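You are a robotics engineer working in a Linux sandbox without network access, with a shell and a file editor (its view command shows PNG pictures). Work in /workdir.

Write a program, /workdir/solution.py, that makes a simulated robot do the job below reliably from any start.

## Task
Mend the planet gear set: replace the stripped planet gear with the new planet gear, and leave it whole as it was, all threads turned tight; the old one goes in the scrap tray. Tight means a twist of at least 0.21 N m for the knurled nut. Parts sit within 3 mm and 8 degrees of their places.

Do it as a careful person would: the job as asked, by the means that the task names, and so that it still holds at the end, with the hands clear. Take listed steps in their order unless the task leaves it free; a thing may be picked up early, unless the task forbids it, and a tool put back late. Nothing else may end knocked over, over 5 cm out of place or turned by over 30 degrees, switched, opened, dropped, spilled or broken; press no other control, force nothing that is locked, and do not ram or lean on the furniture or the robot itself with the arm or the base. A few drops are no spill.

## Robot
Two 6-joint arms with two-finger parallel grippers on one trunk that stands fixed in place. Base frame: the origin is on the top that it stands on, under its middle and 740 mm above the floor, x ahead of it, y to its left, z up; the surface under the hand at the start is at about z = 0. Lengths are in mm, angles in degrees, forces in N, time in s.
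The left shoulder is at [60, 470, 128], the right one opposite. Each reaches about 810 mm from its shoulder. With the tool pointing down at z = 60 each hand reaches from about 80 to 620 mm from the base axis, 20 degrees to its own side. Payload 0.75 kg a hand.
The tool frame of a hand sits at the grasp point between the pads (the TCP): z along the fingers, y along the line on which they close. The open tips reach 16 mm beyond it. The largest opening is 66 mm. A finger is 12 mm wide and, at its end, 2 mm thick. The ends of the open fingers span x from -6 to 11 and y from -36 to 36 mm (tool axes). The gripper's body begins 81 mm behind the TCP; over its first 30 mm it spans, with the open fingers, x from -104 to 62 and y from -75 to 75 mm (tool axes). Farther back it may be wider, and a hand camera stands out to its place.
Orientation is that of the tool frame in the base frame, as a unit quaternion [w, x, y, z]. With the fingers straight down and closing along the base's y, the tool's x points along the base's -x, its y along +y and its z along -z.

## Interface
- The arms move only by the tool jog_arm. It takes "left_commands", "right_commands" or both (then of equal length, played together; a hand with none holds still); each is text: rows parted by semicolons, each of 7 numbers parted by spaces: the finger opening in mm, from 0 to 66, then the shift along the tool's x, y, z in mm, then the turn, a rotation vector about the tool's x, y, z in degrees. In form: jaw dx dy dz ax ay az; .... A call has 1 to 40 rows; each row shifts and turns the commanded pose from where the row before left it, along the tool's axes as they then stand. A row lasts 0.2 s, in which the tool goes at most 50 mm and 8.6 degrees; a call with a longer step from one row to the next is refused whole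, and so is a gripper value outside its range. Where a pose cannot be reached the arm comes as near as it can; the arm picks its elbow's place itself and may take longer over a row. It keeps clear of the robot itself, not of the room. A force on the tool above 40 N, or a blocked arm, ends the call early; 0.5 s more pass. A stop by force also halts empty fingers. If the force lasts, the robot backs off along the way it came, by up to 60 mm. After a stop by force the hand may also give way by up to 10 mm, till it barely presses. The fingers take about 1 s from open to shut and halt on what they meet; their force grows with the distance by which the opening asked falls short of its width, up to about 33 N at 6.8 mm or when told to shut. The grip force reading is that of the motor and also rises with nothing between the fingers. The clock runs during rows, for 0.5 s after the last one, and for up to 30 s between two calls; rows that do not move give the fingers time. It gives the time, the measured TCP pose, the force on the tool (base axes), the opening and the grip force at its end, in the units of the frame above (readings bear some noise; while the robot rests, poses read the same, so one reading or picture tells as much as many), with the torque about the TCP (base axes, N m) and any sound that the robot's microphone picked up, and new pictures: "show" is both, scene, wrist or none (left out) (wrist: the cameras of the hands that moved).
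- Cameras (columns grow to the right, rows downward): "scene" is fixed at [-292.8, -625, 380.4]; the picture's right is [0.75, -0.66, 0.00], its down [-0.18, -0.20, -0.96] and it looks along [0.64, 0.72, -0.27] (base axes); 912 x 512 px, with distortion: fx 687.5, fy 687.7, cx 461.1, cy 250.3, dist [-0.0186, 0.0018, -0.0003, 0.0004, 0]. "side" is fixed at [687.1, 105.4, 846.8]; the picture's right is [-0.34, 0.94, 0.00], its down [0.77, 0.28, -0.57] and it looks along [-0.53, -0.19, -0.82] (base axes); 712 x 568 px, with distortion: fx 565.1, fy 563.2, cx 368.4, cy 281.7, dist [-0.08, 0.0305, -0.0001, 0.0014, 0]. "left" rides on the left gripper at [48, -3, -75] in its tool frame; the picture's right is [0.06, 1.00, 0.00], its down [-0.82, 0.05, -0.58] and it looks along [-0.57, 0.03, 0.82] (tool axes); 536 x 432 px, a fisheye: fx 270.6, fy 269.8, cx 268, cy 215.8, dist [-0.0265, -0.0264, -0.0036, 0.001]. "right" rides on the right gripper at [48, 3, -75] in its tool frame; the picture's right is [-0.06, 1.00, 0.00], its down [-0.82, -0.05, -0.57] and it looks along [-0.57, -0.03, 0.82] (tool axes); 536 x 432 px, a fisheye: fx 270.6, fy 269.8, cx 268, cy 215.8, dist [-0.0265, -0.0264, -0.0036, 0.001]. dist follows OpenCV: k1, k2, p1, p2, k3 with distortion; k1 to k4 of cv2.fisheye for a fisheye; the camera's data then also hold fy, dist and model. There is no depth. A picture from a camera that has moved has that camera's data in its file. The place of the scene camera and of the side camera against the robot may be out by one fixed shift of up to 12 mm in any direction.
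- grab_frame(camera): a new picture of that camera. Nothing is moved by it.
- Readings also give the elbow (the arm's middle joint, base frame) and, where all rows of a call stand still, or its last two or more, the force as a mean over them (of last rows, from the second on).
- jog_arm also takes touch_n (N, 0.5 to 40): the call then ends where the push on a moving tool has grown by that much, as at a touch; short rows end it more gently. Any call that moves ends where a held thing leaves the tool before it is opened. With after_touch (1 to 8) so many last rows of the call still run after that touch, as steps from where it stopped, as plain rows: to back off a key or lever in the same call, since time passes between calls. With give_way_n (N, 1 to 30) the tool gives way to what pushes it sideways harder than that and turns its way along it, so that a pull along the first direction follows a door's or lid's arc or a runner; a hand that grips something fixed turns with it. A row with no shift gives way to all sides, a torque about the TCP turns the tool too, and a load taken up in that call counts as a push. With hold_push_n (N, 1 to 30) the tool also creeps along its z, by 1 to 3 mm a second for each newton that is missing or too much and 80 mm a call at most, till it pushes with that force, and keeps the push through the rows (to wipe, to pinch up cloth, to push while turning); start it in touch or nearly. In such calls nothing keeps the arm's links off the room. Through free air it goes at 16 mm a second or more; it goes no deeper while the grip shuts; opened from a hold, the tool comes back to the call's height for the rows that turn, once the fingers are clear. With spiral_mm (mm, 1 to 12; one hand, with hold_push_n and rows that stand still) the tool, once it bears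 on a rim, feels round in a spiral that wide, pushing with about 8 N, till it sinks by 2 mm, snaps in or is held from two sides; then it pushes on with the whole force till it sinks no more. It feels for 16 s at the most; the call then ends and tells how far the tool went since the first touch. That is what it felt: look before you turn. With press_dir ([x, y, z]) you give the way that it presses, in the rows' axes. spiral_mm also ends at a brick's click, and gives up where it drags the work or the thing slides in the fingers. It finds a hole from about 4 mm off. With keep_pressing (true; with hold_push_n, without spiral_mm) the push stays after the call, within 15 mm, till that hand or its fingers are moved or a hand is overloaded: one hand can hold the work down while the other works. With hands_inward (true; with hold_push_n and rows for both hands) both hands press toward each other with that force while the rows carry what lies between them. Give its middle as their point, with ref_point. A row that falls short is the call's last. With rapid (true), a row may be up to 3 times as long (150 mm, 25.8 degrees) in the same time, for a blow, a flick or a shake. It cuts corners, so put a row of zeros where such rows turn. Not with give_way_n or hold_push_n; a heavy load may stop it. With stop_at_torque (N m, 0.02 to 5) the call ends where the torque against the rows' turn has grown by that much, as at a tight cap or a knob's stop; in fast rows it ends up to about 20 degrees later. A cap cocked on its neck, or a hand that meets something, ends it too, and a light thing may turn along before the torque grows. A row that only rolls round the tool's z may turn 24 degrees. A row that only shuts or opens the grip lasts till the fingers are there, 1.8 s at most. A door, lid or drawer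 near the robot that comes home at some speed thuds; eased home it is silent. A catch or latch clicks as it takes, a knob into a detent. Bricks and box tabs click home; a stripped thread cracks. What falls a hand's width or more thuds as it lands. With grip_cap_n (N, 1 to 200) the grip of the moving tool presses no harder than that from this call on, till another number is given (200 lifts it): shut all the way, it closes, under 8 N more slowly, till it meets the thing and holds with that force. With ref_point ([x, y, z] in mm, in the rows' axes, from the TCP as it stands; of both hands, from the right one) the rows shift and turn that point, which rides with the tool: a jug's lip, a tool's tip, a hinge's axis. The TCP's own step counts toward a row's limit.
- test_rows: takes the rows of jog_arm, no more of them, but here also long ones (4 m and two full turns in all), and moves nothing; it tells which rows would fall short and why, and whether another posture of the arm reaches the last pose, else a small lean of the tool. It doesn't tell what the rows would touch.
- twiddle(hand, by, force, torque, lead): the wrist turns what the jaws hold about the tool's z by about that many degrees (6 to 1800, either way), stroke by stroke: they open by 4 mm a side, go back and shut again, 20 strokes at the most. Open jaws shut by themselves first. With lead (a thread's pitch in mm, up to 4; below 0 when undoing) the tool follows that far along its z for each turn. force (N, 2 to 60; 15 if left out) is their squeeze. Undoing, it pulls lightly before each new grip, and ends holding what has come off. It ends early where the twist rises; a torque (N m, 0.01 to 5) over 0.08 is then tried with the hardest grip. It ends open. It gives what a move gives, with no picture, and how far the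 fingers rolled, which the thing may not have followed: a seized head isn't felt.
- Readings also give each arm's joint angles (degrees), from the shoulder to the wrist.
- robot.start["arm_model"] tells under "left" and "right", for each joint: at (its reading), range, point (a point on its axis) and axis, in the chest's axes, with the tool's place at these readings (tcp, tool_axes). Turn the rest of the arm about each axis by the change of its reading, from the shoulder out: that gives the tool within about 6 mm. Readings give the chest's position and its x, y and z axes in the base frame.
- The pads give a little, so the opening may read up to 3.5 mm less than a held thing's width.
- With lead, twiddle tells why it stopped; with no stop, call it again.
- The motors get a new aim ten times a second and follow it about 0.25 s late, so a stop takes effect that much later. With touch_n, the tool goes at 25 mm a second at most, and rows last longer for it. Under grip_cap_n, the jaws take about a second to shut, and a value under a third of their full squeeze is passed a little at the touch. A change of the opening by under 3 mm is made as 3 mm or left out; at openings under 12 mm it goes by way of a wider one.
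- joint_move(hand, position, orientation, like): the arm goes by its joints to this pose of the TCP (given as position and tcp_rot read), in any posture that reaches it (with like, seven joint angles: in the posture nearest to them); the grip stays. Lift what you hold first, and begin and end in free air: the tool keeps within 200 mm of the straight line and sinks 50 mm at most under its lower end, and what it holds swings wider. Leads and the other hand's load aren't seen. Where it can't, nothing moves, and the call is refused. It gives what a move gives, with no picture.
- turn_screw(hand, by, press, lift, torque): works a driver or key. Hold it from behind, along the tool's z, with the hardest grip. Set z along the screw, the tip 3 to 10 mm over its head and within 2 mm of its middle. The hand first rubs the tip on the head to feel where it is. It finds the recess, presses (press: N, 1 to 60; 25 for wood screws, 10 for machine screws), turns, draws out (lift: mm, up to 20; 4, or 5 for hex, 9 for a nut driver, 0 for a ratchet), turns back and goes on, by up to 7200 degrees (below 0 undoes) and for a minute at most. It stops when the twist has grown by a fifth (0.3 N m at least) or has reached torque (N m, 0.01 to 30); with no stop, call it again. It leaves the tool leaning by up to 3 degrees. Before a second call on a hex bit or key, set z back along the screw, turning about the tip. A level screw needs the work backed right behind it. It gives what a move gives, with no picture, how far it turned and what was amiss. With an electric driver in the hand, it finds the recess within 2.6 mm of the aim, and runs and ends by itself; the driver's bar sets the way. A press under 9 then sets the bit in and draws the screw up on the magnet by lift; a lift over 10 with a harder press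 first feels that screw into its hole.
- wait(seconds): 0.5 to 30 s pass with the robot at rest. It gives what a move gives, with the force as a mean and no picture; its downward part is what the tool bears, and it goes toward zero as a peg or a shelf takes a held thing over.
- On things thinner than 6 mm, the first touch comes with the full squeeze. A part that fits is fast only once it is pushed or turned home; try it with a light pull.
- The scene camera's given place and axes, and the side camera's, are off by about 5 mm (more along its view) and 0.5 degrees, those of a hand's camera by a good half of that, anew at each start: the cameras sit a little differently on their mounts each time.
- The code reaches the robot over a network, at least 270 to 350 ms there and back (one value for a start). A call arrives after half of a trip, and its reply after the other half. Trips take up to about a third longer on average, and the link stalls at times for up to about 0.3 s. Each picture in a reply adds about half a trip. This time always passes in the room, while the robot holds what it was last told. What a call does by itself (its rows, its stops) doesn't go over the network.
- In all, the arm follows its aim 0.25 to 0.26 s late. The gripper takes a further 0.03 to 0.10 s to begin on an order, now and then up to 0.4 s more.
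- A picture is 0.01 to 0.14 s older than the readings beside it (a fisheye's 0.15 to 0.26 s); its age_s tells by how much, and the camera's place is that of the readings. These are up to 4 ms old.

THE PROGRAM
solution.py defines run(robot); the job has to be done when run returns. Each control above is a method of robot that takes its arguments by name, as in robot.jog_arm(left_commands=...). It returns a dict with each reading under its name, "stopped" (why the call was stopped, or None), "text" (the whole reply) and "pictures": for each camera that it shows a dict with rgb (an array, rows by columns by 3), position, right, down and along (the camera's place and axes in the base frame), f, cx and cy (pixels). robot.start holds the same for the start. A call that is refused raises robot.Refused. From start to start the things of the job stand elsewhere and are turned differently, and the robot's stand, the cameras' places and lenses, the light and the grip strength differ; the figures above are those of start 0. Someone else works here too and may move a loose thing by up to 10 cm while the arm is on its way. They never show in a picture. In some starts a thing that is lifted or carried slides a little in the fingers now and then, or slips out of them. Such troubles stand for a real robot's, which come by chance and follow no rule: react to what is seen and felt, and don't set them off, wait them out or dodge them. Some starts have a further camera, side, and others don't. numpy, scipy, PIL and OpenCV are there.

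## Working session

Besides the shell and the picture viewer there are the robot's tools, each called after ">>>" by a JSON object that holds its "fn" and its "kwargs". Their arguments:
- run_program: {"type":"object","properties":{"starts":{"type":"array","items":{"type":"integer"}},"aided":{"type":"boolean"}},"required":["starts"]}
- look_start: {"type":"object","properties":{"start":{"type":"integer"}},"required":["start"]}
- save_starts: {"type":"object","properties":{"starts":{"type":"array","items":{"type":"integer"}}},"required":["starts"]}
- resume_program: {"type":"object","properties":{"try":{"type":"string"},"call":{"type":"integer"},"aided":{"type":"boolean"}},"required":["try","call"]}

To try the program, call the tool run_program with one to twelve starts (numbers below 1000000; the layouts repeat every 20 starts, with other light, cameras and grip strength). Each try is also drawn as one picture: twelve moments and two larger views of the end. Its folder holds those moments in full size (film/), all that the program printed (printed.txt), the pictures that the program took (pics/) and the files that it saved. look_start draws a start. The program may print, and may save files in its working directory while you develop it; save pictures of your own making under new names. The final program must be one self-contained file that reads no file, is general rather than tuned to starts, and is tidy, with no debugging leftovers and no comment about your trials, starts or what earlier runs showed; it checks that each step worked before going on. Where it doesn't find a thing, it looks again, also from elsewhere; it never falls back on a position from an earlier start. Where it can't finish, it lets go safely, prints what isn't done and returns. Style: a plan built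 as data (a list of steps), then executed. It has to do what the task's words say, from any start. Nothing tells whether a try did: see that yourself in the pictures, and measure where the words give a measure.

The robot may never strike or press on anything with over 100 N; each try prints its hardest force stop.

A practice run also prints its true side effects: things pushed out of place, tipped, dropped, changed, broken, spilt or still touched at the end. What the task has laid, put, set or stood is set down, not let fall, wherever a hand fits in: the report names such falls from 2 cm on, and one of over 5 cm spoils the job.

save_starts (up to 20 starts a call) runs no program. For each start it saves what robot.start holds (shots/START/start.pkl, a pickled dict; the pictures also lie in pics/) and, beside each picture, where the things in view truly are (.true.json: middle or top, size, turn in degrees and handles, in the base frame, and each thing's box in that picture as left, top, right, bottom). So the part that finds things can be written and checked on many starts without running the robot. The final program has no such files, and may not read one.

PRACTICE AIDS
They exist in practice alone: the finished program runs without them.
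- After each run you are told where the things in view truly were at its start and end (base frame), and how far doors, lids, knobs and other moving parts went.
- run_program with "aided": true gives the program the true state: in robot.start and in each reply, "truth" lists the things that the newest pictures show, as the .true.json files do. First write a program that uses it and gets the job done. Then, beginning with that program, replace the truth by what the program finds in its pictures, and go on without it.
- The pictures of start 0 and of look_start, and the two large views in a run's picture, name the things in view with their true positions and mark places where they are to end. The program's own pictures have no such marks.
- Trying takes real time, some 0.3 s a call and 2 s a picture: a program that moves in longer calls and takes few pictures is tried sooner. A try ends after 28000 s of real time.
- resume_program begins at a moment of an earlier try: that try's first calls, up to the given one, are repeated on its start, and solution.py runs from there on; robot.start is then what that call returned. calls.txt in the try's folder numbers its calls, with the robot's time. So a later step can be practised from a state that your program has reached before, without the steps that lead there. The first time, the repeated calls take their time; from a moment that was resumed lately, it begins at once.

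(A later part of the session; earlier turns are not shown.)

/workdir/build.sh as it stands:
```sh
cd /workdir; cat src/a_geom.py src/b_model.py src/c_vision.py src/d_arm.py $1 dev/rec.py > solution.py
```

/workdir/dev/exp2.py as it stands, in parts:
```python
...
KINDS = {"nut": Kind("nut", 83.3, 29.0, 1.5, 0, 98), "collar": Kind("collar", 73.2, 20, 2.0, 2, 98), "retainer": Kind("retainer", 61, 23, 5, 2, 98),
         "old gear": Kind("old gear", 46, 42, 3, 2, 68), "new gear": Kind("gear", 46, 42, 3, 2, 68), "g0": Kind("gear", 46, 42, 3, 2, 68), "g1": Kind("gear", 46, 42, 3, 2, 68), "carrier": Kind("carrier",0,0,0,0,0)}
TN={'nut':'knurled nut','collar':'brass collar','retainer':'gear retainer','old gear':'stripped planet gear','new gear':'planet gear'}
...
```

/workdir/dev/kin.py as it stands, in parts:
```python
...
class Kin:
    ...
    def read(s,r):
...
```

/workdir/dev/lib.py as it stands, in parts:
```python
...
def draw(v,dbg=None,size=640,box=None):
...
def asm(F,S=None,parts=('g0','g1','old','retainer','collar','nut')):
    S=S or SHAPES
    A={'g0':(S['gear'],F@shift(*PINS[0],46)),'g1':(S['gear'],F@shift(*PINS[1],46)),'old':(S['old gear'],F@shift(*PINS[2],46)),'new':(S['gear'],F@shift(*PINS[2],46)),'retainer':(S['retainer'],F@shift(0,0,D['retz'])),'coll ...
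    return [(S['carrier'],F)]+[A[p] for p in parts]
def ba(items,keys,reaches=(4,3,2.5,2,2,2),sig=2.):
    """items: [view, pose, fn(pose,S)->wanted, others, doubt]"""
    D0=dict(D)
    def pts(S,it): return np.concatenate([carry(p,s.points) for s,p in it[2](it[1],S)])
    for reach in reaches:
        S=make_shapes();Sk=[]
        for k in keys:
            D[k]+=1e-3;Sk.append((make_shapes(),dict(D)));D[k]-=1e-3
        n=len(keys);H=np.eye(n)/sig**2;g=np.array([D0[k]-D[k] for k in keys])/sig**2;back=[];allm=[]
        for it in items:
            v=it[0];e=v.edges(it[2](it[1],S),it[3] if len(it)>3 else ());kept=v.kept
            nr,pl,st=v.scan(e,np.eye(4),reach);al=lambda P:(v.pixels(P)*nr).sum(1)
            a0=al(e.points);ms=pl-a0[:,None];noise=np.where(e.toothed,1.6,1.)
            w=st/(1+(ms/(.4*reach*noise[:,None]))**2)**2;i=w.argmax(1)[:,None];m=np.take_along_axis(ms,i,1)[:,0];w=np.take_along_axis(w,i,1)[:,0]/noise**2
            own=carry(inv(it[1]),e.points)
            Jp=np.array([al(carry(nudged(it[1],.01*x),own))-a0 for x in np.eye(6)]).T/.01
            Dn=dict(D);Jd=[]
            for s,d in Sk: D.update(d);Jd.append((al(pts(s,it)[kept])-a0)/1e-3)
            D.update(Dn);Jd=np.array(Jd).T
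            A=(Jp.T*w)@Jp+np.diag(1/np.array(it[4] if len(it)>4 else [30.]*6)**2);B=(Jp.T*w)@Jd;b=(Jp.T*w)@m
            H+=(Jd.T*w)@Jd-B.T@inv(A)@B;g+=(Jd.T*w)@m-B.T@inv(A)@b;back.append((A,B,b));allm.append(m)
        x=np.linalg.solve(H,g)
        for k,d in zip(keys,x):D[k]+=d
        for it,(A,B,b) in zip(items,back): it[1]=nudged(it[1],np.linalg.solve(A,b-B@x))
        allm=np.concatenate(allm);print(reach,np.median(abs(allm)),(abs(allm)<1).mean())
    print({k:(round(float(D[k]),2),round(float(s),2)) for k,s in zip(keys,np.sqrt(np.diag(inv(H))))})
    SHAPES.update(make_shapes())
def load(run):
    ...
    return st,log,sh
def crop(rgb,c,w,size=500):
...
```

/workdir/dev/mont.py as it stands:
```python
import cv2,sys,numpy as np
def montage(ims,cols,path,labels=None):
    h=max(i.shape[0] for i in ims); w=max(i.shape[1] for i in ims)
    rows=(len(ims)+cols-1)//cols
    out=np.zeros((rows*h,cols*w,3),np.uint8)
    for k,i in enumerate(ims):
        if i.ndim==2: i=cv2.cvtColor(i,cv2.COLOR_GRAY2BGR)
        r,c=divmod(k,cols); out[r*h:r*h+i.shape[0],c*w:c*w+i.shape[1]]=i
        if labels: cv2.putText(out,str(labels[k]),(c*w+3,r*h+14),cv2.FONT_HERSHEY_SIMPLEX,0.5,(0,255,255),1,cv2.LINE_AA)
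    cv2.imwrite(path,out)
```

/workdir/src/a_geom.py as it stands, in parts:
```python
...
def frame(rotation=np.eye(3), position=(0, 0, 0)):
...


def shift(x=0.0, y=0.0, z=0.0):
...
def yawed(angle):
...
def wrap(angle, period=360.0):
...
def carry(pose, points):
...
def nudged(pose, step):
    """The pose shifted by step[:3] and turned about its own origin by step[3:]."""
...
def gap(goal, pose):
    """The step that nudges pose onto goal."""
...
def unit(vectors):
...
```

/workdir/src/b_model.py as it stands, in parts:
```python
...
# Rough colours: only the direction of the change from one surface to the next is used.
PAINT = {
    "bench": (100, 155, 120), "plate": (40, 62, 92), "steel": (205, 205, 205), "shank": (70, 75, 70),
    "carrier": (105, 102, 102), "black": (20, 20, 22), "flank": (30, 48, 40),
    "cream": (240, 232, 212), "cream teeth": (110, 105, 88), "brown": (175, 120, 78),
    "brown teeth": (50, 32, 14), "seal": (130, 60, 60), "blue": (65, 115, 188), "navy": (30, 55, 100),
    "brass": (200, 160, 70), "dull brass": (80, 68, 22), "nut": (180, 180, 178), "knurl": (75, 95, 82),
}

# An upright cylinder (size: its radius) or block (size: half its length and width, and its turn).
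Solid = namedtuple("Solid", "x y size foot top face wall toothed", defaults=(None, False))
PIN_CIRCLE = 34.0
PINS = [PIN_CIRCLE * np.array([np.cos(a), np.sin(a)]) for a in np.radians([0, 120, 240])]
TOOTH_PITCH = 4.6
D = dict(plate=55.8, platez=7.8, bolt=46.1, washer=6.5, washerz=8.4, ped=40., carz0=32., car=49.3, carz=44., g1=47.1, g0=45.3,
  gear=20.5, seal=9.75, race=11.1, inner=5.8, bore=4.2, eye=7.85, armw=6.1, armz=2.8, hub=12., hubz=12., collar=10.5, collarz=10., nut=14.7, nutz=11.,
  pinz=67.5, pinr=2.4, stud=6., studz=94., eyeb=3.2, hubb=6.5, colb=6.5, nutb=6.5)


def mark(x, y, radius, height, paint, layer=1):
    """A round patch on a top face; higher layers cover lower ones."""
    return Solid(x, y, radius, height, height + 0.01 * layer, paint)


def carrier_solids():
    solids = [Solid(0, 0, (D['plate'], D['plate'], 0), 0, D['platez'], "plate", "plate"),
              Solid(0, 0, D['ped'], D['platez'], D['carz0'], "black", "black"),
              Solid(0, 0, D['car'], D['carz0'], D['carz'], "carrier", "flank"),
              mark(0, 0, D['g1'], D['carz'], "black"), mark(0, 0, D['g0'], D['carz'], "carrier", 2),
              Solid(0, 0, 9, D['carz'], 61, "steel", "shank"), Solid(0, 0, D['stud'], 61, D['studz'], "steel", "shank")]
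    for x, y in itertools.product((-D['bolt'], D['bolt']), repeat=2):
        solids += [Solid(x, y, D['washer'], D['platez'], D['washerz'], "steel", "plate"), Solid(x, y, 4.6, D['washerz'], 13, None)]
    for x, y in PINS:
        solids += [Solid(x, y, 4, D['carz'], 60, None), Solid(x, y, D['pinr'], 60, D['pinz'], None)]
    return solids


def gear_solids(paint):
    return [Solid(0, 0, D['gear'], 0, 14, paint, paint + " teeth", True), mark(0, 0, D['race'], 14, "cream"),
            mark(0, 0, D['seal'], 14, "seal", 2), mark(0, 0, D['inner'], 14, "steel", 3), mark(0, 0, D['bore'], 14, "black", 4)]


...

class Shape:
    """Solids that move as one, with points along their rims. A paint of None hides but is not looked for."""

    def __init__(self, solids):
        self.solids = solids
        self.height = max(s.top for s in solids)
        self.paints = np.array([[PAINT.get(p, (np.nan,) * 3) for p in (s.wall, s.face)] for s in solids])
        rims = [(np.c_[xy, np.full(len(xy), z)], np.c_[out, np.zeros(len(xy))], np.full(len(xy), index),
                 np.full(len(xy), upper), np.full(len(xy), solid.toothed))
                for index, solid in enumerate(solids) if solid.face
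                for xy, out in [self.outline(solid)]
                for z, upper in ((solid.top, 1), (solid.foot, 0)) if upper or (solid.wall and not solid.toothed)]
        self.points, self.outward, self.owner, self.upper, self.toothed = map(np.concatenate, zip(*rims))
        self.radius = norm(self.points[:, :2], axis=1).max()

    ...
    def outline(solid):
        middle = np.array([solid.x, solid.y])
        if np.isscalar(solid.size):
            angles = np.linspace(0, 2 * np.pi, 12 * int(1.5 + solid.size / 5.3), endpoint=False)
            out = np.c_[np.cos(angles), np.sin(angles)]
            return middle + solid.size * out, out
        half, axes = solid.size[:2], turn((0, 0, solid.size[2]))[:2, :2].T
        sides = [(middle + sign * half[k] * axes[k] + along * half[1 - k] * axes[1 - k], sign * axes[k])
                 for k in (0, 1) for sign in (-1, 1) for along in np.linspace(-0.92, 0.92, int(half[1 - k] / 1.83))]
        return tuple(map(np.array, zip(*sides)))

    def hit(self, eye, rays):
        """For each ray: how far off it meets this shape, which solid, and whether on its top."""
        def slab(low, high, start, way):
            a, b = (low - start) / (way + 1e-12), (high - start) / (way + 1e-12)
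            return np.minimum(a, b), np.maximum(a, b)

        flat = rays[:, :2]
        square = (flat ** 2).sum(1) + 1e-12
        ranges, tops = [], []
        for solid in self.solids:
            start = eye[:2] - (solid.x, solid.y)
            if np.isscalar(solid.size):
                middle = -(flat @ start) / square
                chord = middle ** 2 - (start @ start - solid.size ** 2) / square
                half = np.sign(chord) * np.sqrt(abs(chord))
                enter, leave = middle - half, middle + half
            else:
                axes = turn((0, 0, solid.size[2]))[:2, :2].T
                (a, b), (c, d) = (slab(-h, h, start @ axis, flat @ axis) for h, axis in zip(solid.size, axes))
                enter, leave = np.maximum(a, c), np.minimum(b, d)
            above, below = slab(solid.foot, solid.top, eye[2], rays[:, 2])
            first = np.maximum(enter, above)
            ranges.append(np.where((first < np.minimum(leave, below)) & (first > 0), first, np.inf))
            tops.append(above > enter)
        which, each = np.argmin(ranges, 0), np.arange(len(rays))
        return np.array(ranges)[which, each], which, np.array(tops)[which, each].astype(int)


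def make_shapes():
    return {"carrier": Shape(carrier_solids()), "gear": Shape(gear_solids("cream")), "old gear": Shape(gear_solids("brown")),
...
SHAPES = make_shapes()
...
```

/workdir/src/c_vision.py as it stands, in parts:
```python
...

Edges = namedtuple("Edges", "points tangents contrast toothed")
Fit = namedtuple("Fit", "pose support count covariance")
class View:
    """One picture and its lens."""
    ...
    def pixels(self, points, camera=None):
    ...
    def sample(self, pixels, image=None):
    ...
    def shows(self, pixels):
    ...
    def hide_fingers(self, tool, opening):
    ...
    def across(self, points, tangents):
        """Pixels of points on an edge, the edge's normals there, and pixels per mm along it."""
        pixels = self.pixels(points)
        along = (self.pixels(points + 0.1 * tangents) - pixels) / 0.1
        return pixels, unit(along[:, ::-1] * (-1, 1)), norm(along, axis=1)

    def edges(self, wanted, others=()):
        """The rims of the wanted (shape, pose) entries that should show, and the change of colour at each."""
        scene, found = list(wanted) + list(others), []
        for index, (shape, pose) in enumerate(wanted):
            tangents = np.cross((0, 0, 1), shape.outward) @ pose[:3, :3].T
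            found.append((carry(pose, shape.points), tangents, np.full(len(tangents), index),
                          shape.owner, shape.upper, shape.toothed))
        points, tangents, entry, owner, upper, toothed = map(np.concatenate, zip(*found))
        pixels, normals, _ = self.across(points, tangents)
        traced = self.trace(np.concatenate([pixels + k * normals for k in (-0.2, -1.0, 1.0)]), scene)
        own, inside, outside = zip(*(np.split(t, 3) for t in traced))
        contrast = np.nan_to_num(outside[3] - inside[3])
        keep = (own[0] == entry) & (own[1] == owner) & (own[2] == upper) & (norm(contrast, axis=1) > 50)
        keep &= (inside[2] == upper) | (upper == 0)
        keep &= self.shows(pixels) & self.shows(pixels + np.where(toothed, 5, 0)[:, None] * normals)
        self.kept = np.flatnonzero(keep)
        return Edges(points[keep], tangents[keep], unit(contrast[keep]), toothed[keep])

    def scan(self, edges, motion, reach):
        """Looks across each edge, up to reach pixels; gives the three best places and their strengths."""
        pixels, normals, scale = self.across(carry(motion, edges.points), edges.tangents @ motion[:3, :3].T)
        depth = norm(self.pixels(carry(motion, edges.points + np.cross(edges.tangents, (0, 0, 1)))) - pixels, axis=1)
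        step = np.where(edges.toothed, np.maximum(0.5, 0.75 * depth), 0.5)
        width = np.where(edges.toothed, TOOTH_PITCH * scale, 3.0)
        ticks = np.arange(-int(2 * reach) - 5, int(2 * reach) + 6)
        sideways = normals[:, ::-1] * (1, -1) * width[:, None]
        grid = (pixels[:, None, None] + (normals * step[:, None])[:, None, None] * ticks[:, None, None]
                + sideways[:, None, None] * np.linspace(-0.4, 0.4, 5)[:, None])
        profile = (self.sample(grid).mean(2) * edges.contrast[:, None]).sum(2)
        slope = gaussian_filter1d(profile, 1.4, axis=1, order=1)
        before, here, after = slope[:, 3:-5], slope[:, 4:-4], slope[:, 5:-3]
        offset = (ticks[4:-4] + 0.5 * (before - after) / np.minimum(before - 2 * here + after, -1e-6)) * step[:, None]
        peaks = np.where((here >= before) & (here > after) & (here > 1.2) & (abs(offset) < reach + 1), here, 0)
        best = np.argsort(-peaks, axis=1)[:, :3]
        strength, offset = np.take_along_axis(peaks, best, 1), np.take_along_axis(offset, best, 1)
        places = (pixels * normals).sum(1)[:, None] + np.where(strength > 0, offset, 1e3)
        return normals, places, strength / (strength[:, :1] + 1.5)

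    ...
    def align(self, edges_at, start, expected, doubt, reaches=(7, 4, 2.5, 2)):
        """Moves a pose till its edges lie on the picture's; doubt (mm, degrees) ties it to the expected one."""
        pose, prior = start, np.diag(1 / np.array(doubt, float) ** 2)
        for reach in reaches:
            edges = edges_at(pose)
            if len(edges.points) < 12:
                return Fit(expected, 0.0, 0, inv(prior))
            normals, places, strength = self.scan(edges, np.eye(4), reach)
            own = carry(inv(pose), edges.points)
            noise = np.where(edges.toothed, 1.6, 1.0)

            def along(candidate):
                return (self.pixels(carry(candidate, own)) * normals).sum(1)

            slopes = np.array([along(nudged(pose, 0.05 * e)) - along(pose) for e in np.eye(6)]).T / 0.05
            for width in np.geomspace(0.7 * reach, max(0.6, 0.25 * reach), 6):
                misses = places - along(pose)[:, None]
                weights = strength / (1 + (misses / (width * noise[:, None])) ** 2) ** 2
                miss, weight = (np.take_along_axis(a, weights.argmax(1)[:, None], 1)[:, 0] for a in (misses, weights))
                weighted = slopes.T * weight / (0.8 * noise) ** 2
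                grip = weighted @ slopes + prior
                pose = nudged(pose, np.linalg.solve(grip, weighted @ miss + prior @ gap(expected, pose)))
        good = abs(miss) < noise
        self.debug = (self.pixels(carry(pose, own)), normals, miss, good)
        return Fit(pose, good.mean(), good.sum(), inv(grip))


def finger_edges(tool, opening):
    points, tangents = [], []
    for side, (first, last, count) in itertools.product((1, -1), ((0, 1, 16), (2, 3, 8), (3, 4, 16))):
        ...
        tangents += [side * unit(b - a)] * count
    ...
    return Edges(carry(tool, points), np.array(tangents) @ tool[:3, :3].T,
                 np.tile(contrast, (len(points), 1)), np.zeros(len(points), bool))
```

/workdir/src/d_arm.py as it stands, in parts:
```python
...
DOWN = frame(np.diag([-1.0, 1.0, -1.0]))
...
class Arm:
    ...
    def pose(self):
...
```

View /workdir/v/a.png

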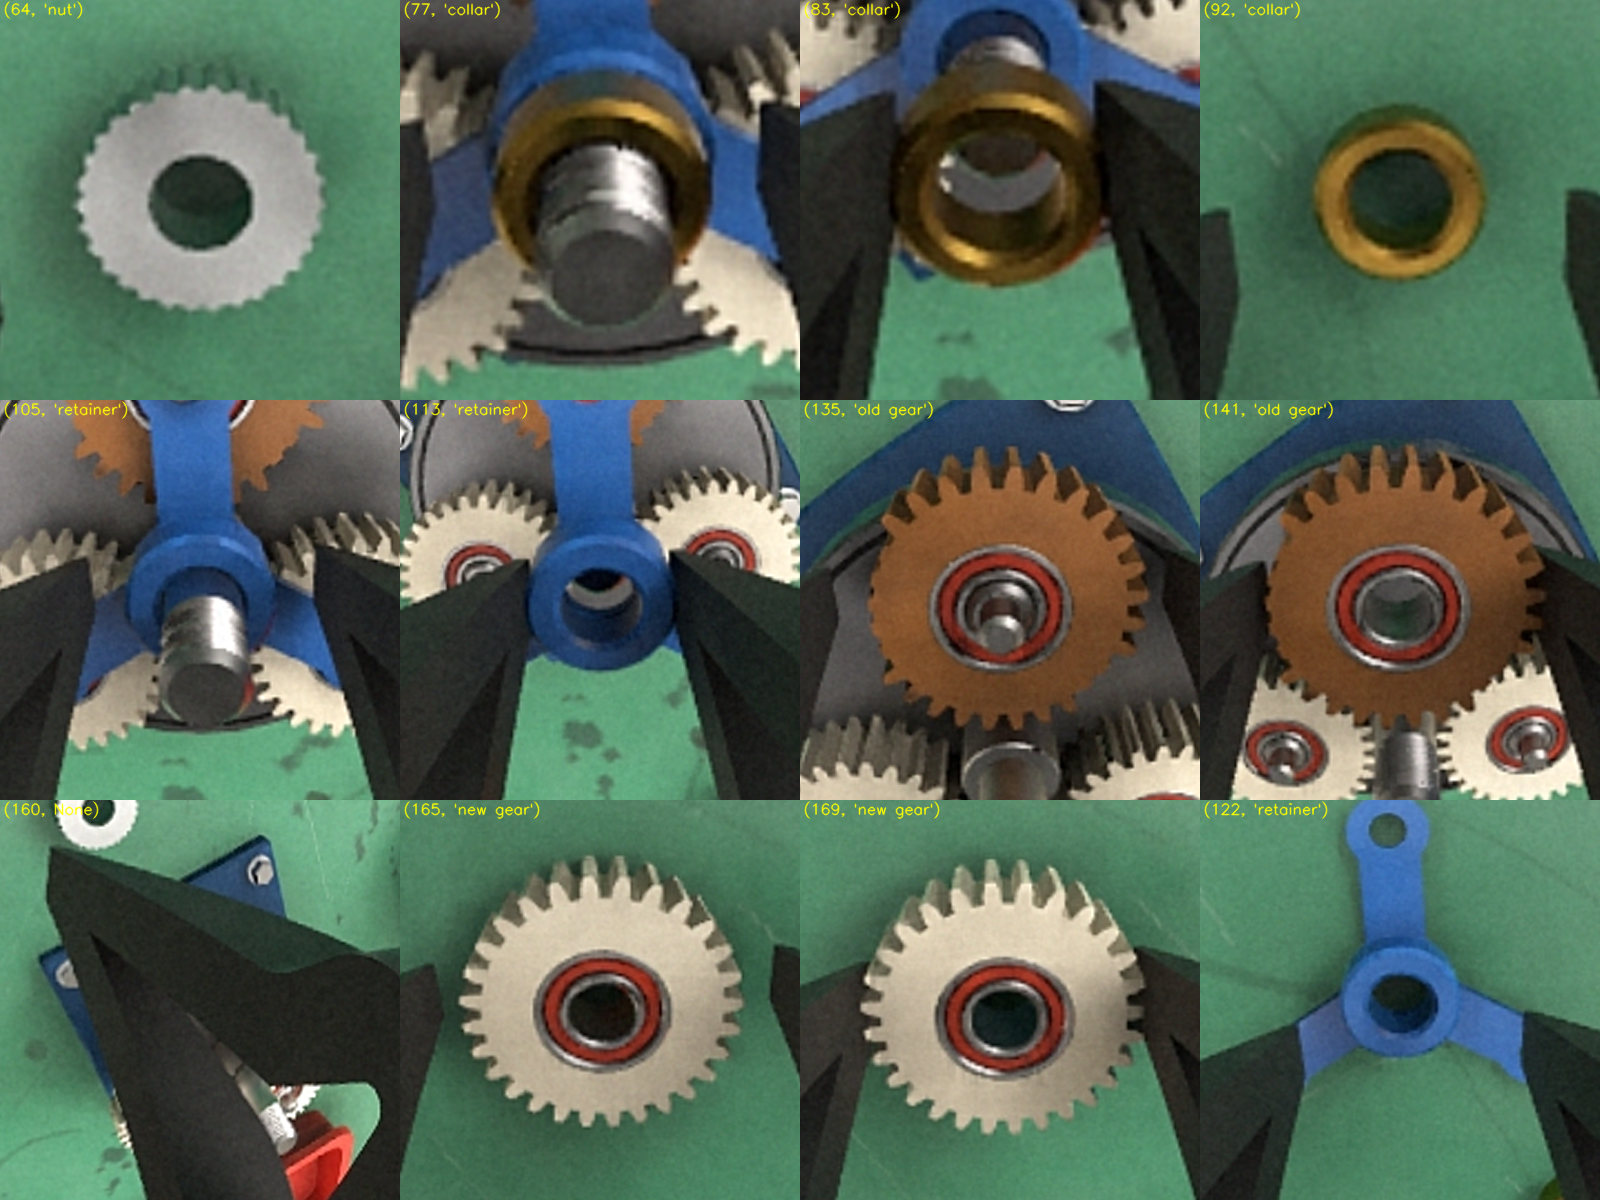

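```bash
cd /workdir && cat > /tmp/a.py <<'E'
exec(open('/workdir/dev/lib.py').read())
from scipy.optimize import least_squares
st,log,sh=load('006_start13')
by={s['call']:s for s in sh}
s=by[165];v=View(s['pic']);v.pose=s['cam']
p0=shift(266,-191,0)
rs=np.arange(0,24,.1);th=np.radians(np.arange(28*40)*360/28/40)
def polar(p,rs=rs):
    P=np.stack([rs[:,None]*np.cos(th),rs[:,None]*np.sin(th),np.full((len(rs),len(th)),14.)],-1)
    return v.sample(v.pixels(carry(p,P)))
raw=v.rgb.copy()
x=np.zeros(4)
mk=lambda x:nudged(p0,np.r_[x[0],x[1],0,x[2],x[3],0])
for sg in (4,2,.5):
    v.rgb=cv2.GaussianBlur(raw,(0,0),sg)
    def res(x):
        a=polar(mk(x),np.r_[np.arange(7,13,.3),np.arange(18,23,.3)]);a=a.reshape(len(a),28,40,3)
        a=np.concatenate([(a[:20,...,1]),np.clip(a[20:,...,0],140,190)*2])
        return (a-a.mean(1,keepdims=True)).ravel()
    x=least_squares(res,x+1e-3,jac=lambda x:np.array([(res(x+.05*e)-res(x-.05*e))/.1 for e in np.eye(4)]).T).x;print(x)
v.rgb=raw
a=polar(mk(x));m=np.median(a.reshape(len(rs),28,40,3),1)
for r,c in zip(rs[30:125:2],a.mean(1)[30:125:2]): print(round(r,1),c.round(),end='; ')
t=cv2.resize(np.tile(m[160:240],(1,2,1))[::-1,:,::-1].astype(np.uint8),(575,500),interpolation=cv2.INTER_CUBIC)
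for r in range(17,24): cv2.line(t,(0,int((24-r)*62.5)),(20,int((24-r)*62.5)),(0,0,255));cv2.putText(t,str(r),(22,int((24-r)*62.5)),0,.5,(0,0,255))
ims=[t]
for c in (153,155,157,127,192):
    s=by[c];w=View(s['pic']);w.pose=s['cam'];ims.append(crop(w.rgb,w.pixels(s['poses']['carrier'][:3,3]+[0,0,50]),230,500))
montage(ims,3,'v/a.png')
E
python /tmp/a.py
```

```text
[-0.46 -2.89 -2.56 -0.64]
[-0.41 -2.56 -2.03 -0.46]
[-0.33 -2.3  -1.3  -0.6 ]
3.0 [22. 20. 15.]; 3.2 [22. 21. 15.]; 3.4 [22. 21. 15.]; 3.6 [23. 21. 15.]; 3.8 [23. 21. 15.]; 4.0 [22. 21. 15.]; 4.2 [22. 20. 14.]; 4.4 [21. 19. 13.]; 4.6 [21. 19. 13.]; 4.8 [25. 23. 17.]; 5.0 [35. 32. 27.]; 5.2 [52. 49. 44.]; 5.4 [72. 69. 64.]; 5.6 [90. 86. 82.]; 5.8 [101.  97.  92.]; 6.0 [107. 102.  97.]; 6.2 [111. 103.  98.]; 6.4 [111.  99.  94.]; 6.6 [107.  88.  83.]; 6.8 [100.  73.  67.]; 7.0 [93. 55. 49.]; 7.2 [90. 41. 33.]; 7.4 [96. 35. 27.]; 7.6 [110.  38.  28.]; 7.8 [125.  44.  33.]; 8.0 [135.  48.  36.]; 8.2 [140.  50.  37.]; 8.4 [139.  50.  37.]; 8.6 [134.  48.  36.]; 8.8 [124.  45.  34.]; 9.0 [110.  40.  30.]; 9.2 [95. 37. 27.]; 9.4 [88. 42. 34.]; 9.6 [91. 57. 50.]; 9.8 [100.  76.  70.]; 10.0 [110.  94.  88.]; 10.2 [115. 104.  98.]; 10.4 [114. 106. 100.]; 10.6 [113. 106.  98.]; 10.8 [118. 111. 101.]; 11.0 [132. 125. 111.]; 11.2 [154. 145. 128.]; 11.4 [175. 164. 145.]; 11.6 [187. 176. 155.]; 11.8 [193. 181. 158.]; 12.0 [195. 182. 159.]; 12.2 [194. 182. 158.]; 12.4 [194. 182. 158.]; 
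```

View /workdir/v/a.png

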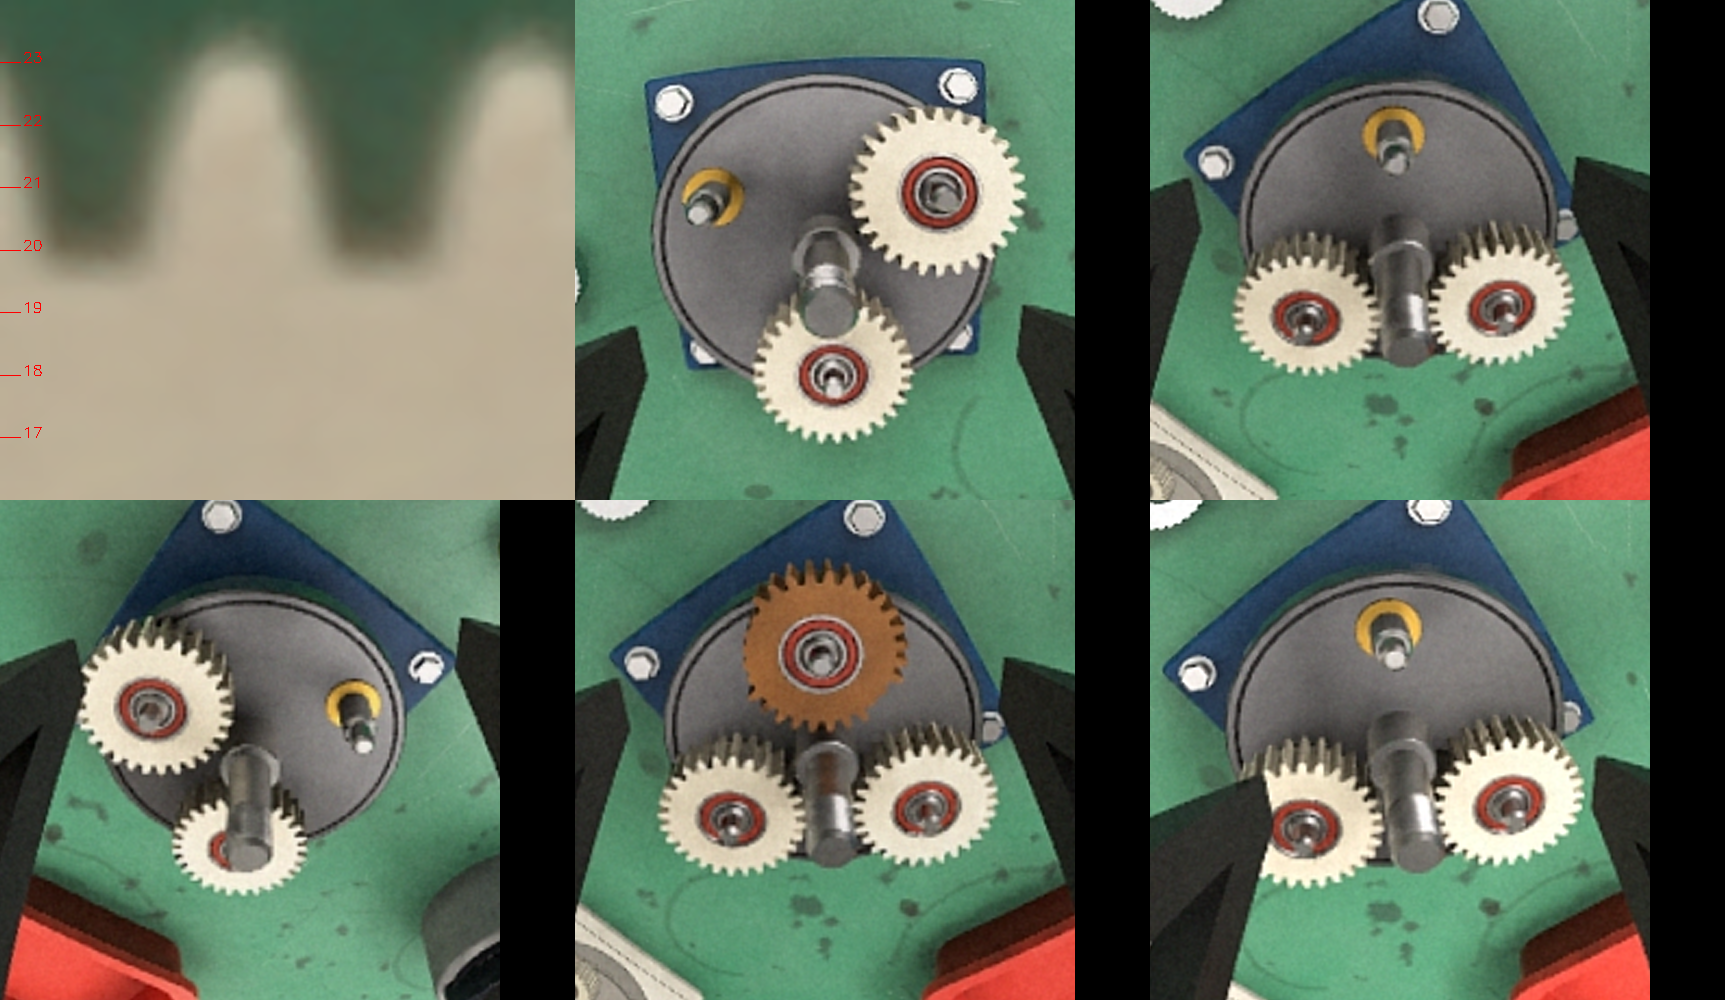

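```bash
cd /workdir && python - <<'E'
import re
s=open('src/b_model.py').read()
a=s.index('PAINT = {');b=s.index('class Shape:')
s=s[:a]+'''PAINT = {
    "bench": (100, 155, 120), "plate": (40, 62, 92), "steel": (205, 205, 205), "race": (87, 87, 87),
    "carrier": (105, 102, 102), "black": (20, 20, 22), "flank": (30, 48, 40), "seal": (170, 50, 40),
    "cream": (230, 220, 198), "cream teeth": (100, 115, 90), "brown": (145, 85, 40), "brown teeth": (50, 60, 40),
    "blue": (55, 100, 175), "navy": (30, 55, 100), "gold": (190, 145, 40), "brass": (130, 95, 15),
    "nut": (180, 180, 178), "knurl": (75, 105, 88),
}

# An upright cylinder (size: its radius) or block (size: half its length and width, and its turn).
Solid = namedtuple("Solid", "x y size foot top face wall toothed", defaults=(None, False))
PIN_CIRCLE = 34.0
PINS = [PIN_CIRCLE * np.array([np.cos(a), np.sin(a)]) for a in np.radians([0, 120, 240])]
TEETH = 28
D = dict(plate=55.8, platez=7.8, bolt=46.1, washer=6.5, washerz=8.4, ped=40., carz0=32., car=49.3, carz=44., g1=47.1, g0=45.3,
  tip=22.5, root=19.1, flank=.26, seal=9.1, race=10.8, inner=6.9, bore=5.1, eye=7.85, armw=6.1, armz=2.8, hub=12., hubz=12., hubt=11., collar=10.5, collarz=9.2, collar0=.8, nut=14.7, nutz=11.,
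  pinz=66.5, pinr=2.5, stud=6., studz=94., eyeb=3.2, hubb=6.5, colb=6.5, nutb=6.2, shim=8., shimz=46.)


def mark(x, y, radius, height, paint, layer=1):
    """A round patch on a top face; higher layers cover lower ones."""
    return Solid(x, y, radius, height, height + 0.01 * layer, paint)


def carrier_solids():
    solids = [Solid(0, 0, (D['plate'], D['plate'], 0), 0, D['platez'], "plate", "plate"),
              Solid(0, 0, D['ped'], D['platez'], D['carz0'], "black", "black"),
              Solid(0, 0, D['car'], D['carz0'], D['carz'], "carrier", "flank"),
              mark(0, 0, D['g1'], D['carz'], "black"), mark(0, 0, D['g0'], D['carz'], "carrier", 2),
              Solid(0, 0, 8.5, D['carz'], 61, None), Solid(0, 0, D['stud'], 61, D['studz'], None)]
    for x, y in itertools.product((-D['bolt'], D['bolt']), repeat=2):
        solids += [Solid(x, y, D['washer'], D['platez'], D['washerz'], "steel", "plate"), Solid(x, y, 4.6, D['washerz'], 13, None)]
    for x, y in PINS:
        solids += [Solid(x, y, D['shim'], D['carz'], D['shimz'], "gold", "carrier"),
                   Solid(x, y, 4, D['carz'], 59.5, None), Solid(x, y, D['pinr'], 59.5, D['pinz'], None)]
    return solids


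def gear_solids(paint):
    return [Solid(0, 0, D['tip'], 0, 14, paint, paint + " teeth", True), mark(0, 0, D['race'], 14, "race"),
            mark(0, 0, D['seal'], 14, "seal", 2), mark(0, 0, D['inner'], 14, "race", 3)]


def retainer_solids():
    solids = [Solid(0, 0, D['hub'], 0, D['hubz'], "blue", "navy"), mark(0, 0, D['hubb'], D['hubz'], None)]
    for (x, y), angle in zip(PINS, (0, 120, 240)):
        solids += [Solid(x / 2, y / 2, (PIN_CIRCLE / 2, D['armw'], angle), 0, D['armz'], "blue", "navy"),
                   Solid(x, y, D['eye'], 0, D['armz'], "blue", "navy"), mark(x, y, D['eyeb'], D['armz'], None)]
    return solids


def collar_solids():
    return [Solid(0, 0, D['collar'], D['collar0'], D['collarz'], "brass", "brass"), mark(0, 0, D['colb'], D['collarz'], None)]


def nut_solids():
    return [Solid(0, 0, D['nut'], 0, D['nutz'], "nut", "knurl"), mark(0, 0, D['nutb'], D['nutz'], "flank")]


'''+s[b:]
s=s.replace('''        self.height = max(s.top for s in solids)
''','''        self.height = max(s.top for s in solids)
        self.toothed = solids[0].toothed
''')
s=s.replace('''np.full(len(xy), index),
                 np.full(len(xy), upper), np.full(len(xy), solid.toothed))''','''np.full(len(xy), index),
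                 np.full(len(xy), upper))''').replace("self.upper, self.toothed = map","self.upper = map")
s=s.replace('''        if np.isscalar(solid.size):
            angles = np.linspace(0, 2 * np.pi, 12 * int(1.5 + solid.size / 5.3), endpoint=False)
''','''        if solid.toothed:
            phase, radius, lean = np.tile([(0, D['flank'], 0.5, -D['flank']), (D['tip'], 21, D['root'], 21), (0, 1.2, 0, -1.2)], TEETH)
            angles = 2 * np.pi * (np.arange(4 * TEETH) // 4 + phase) / TEETH
            return radius[:, None] * round_about(angles), round_about(angles + lean)
        if np.isscalar(solid.size):
            angles = np.linspace(0, 2 * np.pi, 12 * int(1.4 + solid.size / 5.3), endpoint=False)
''').replace("out = np.c_[np.cos(angles), np.sin(angles)]","out = round_about(angles)")
s=s.replace('''            tops.append(above > enter)
''','''            tops.append(above > enter)
            if solid.toothed:
                x, y = (start + flat * above[:, None]).T
                phase = abs(wrap(np.arctan2(y, x) * TEETH / (2 * np.pi), 1))
                tops[-1] &= np.hypot(x, y) < np.interp(phase, (0.12, D['flank'], 0.33), (D['tip'], 21, D['root']))
''')
open('src/b_model.py','w').write(s)
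s=open('src/a_geom.py').read()
s+='''def round_about(angles):
    """Level unit vectors at these angles (radians)."""
    return np.stack([np.cos(angles), np.sin(angles)], -1)


'''
open('src/a_geom.py','w').write(s)
s=open('src/c_vision.py').read()
s=s.replace('"points tangents contrast toothed"','"points tangents contrast"')
s=s.replace('''    def edges(self, wanted, others=()):''','''    def phased(self, shape, pose):
        """The pose, for a gear turned so that its teeth fall on those in the picture."""
        if not shape.toothed:
            return pose
        angles = np.linspace(0, 2 * np.pi, 6 * TEETH, endpoint=False)
        pixels = self.pixels(carry(pose, np.c_[21 * round_about(angles), np.full(len(angles), shape.height)]))
        red = self.sample(pixels)[:, 0]
        wave = (red - gaussian_filter1d(red, 4, mode="wrap")) * self.shows(pixels) @ np.exp(1j * TEETH * angles)
        return pose @ yawed(np.angle(wave, deg=True) / TEETH)

    def edges(self, wanted, others=()):''')
s=s.replace('''        scene, found = list(wanted) + list(others), []
''','''        wanted = [(shape, self.phased(shape, pose)) for shape, pose in wanted]
        scene, found = wanted + list(others), []
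''')
s=s.replace('''np.full(len(tangents), index),
                          shape.owner, shape.upper, shape.toothed))''','''np.full(len(tangents), index), shape.owner, shape.upper))''').replace("owner, upper, toothed = map","owner, upper = map")
s=s.replace("self.shows(pixels) & self.shows(pixels + np.where(toothed, 5, 0)[:, None] * normals)","self.shows(pixels)").replace(", toothed[keep])",")")
s=s.replace("self.kept = np.flatnonzero(keep)","self.kept = np.flatnonzero(keep); self.used = wanted")
a=s.index("        pixels, normals, scale = self.across(carry(motion");b=s.index("        profile = ")
s=s[:a]+'''        pixels, normals = self.across(edges.points, edges.tangents)
        ticks = np.arange(-int(2 * reach) - 5, int(2 * reach) + 6)
        grid = (pixels[:, None, None] + normals[:, None, None] * ticks[:, None, None] / 2
                + (normals[:, ::-1] * (1, -1))[:, None, None] * np.linspace(-1, 1, 3)[:, None])
'''+s[b:]
s=s.replace("def scan(self, edges, motion, reach)","def scan(self, edges, reach)").replace("self.scan(edges, np.eye(4), reach)","self.scan(edges, reach)")
s=s.replace("-1e-6)) * step[:, None]","-1e-6)) / 2")
s=s.replace('''"""Pixels of points on an edge, the edge's normals there, and pixels per mm along it."""''','''"""Pixels of points on an edge, and the edge's normals there."""''')
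s=s.replace('''        along = (self.pixels(points + 0.1 * tangents) - pixels) / 0.1
        return pixels, unit(along[:, ::-1] * (-1, 1)), norm(along, axis=1)''','''        return pixels, unit((self.pixels(points + 0.1 * tangents) - pixels)[:, ::-1] * (-1, 1))''')
s=s.replace("pixels, normals, _ = self.across","pixels, normals = self.across")
s=s.replace("            noise = np.where(edges.toothed, 1.6, 1.0)\n","").replace("(width * noise[:, None])","width").replace("weight / (0.8 * noise) ** 2","weight / 0.8 ** 2").replace("abs(miss) < noise","abs(miss) < 1")
s=s.replace(''',
                 np.tile(contrast, (len(points), 1)), np.zeros(len(points), bool))''',''', np.tile(contrast, (len(points), 1)))''')
open('src/c_vision.py','w').write(s)
s=open('dev/lib.py').read()
s=s.replace("def pts(S,it): return np.concatenate([carry(p,s.points) for s,p in it[2](it[1],S)])","def pts(S,it): return np.concatenate([carry(frame(u[1][:3,:3],p[:3,3]),s.points) for (s,p),u in zip(it[2](it[1],S),it[0].used)])")
s=s.replace("v.scan(e,np.eye(4),reach)","v.scan(e,reach)").replace("noise=np.where(e.toothed,1.6,1.)","noise=np.ones(len(ms))")
s+='''
SH={'new gear':'gear','g0':'gear','g1':'gear'}
def sview(s):
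    v=View(s['pic']);v.pose=s['cam'];v.hide_fingers(s['tool'],s['opening']);return v
'''
open('dev/lib.py','w').write(s)
E
cat > /tmp/a.py <<'E'
exec(open('/workdir/dev/lib.py').read())
st,log,sh=load('006_start13')
items=[];idx=[]
for i,s in enumerate(sh):
    if i not in (0,1,2,6,7,8,9,15,16,17,18,19,24,25,26,27,28,33,34,35,5,14,23): continue
    v=sview(s);F=s['poses']['carrier']
    parts=[{'old gear':'old'}.get(n,n) for n in s['mounted'] if n not in('carrier','collar')]
    oth=[(SHAPES[SH.get(n,n)],p) for n,p in s['poses'].items() if n not in s['mounted'] or n=='collar']
    items.append([v,F,lambda p,S,parts=parts:asm(p,S,parts),oth]);idx.append(i)
for i in (5,14,23,32,37,38,39,40,21,22,3,4,12,13,30,31,52,53,86,87,90,91):
    s=sh[i];n=s['part'];v=sview(s);p=s['poses'][n].copy();sn=SH.get(n,n)
    if n=='new gear': p=shift(265.7,-193.3,0) if i<39 else s['tool']@inv(DOWN)@shift(-2,0,-21.4)
    if n=='old gear': p=shift(240,-277,0) if i==32 else s['tool']@inv(DOWN)@shift(-2,0,-18.6)
    if n in('collar','nut') and n not in s['held']: p[2,3]=0
    oth=[(SHAPES[SH.get(m,m)],q) for m,q in s['poses'].items() if m!=n]
    f=v.align(lambda p:v.edges([(SHAPES[sn],p)],oth),p,p,[3,3,1,1,1,3],(6,4,3,2))
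    items.append([v,f.pose,lambda p,S,sn=sn:[(S[sn],p)],oth,[3,3,.3,.2,.2,3]]);idx.append(i)
p0=[it[1] for it in items]
ba(items,'plate platez bolt washer washerz carz0 car carz g1 g0 tip root flank seal race inner eye armw armz hub hubz nut nutb shim shimz nutz0 collarz collar0'.split(),(3,2.5,2,2,2,2),sig=1)
for i,it,p in zip(idx,items,p0):
    v=it[0];f=v.align(lambda q:v.edges(it[2](q,SHAPES),it[3]),it[1],it[1],[5]*6,(2,2));print(i,sh[i]['part'] if len(it)>4 else '',sh[i]['held'],f.pose[:3,3],gap(f.pose,p),round(f.support,2),f.count)
montage([draw(items[k][0],size=400) for k in (2,11,17,19,23,24,25,28,31,33,35,37)],4,'v/a.png')
E
python /tmp/a.py
```

```text
Traceback (most recent call last):
  File "/tmp/a.py", line 12, in <module>
    if n=='new gear': p=shift(265.7,-193.3,0) if i<39 else s['tool']@inv(DOWN)@shift(-2,0,-21.4)
                                                                         ^^^^
NameError: name 'DOWN' is not defined
```

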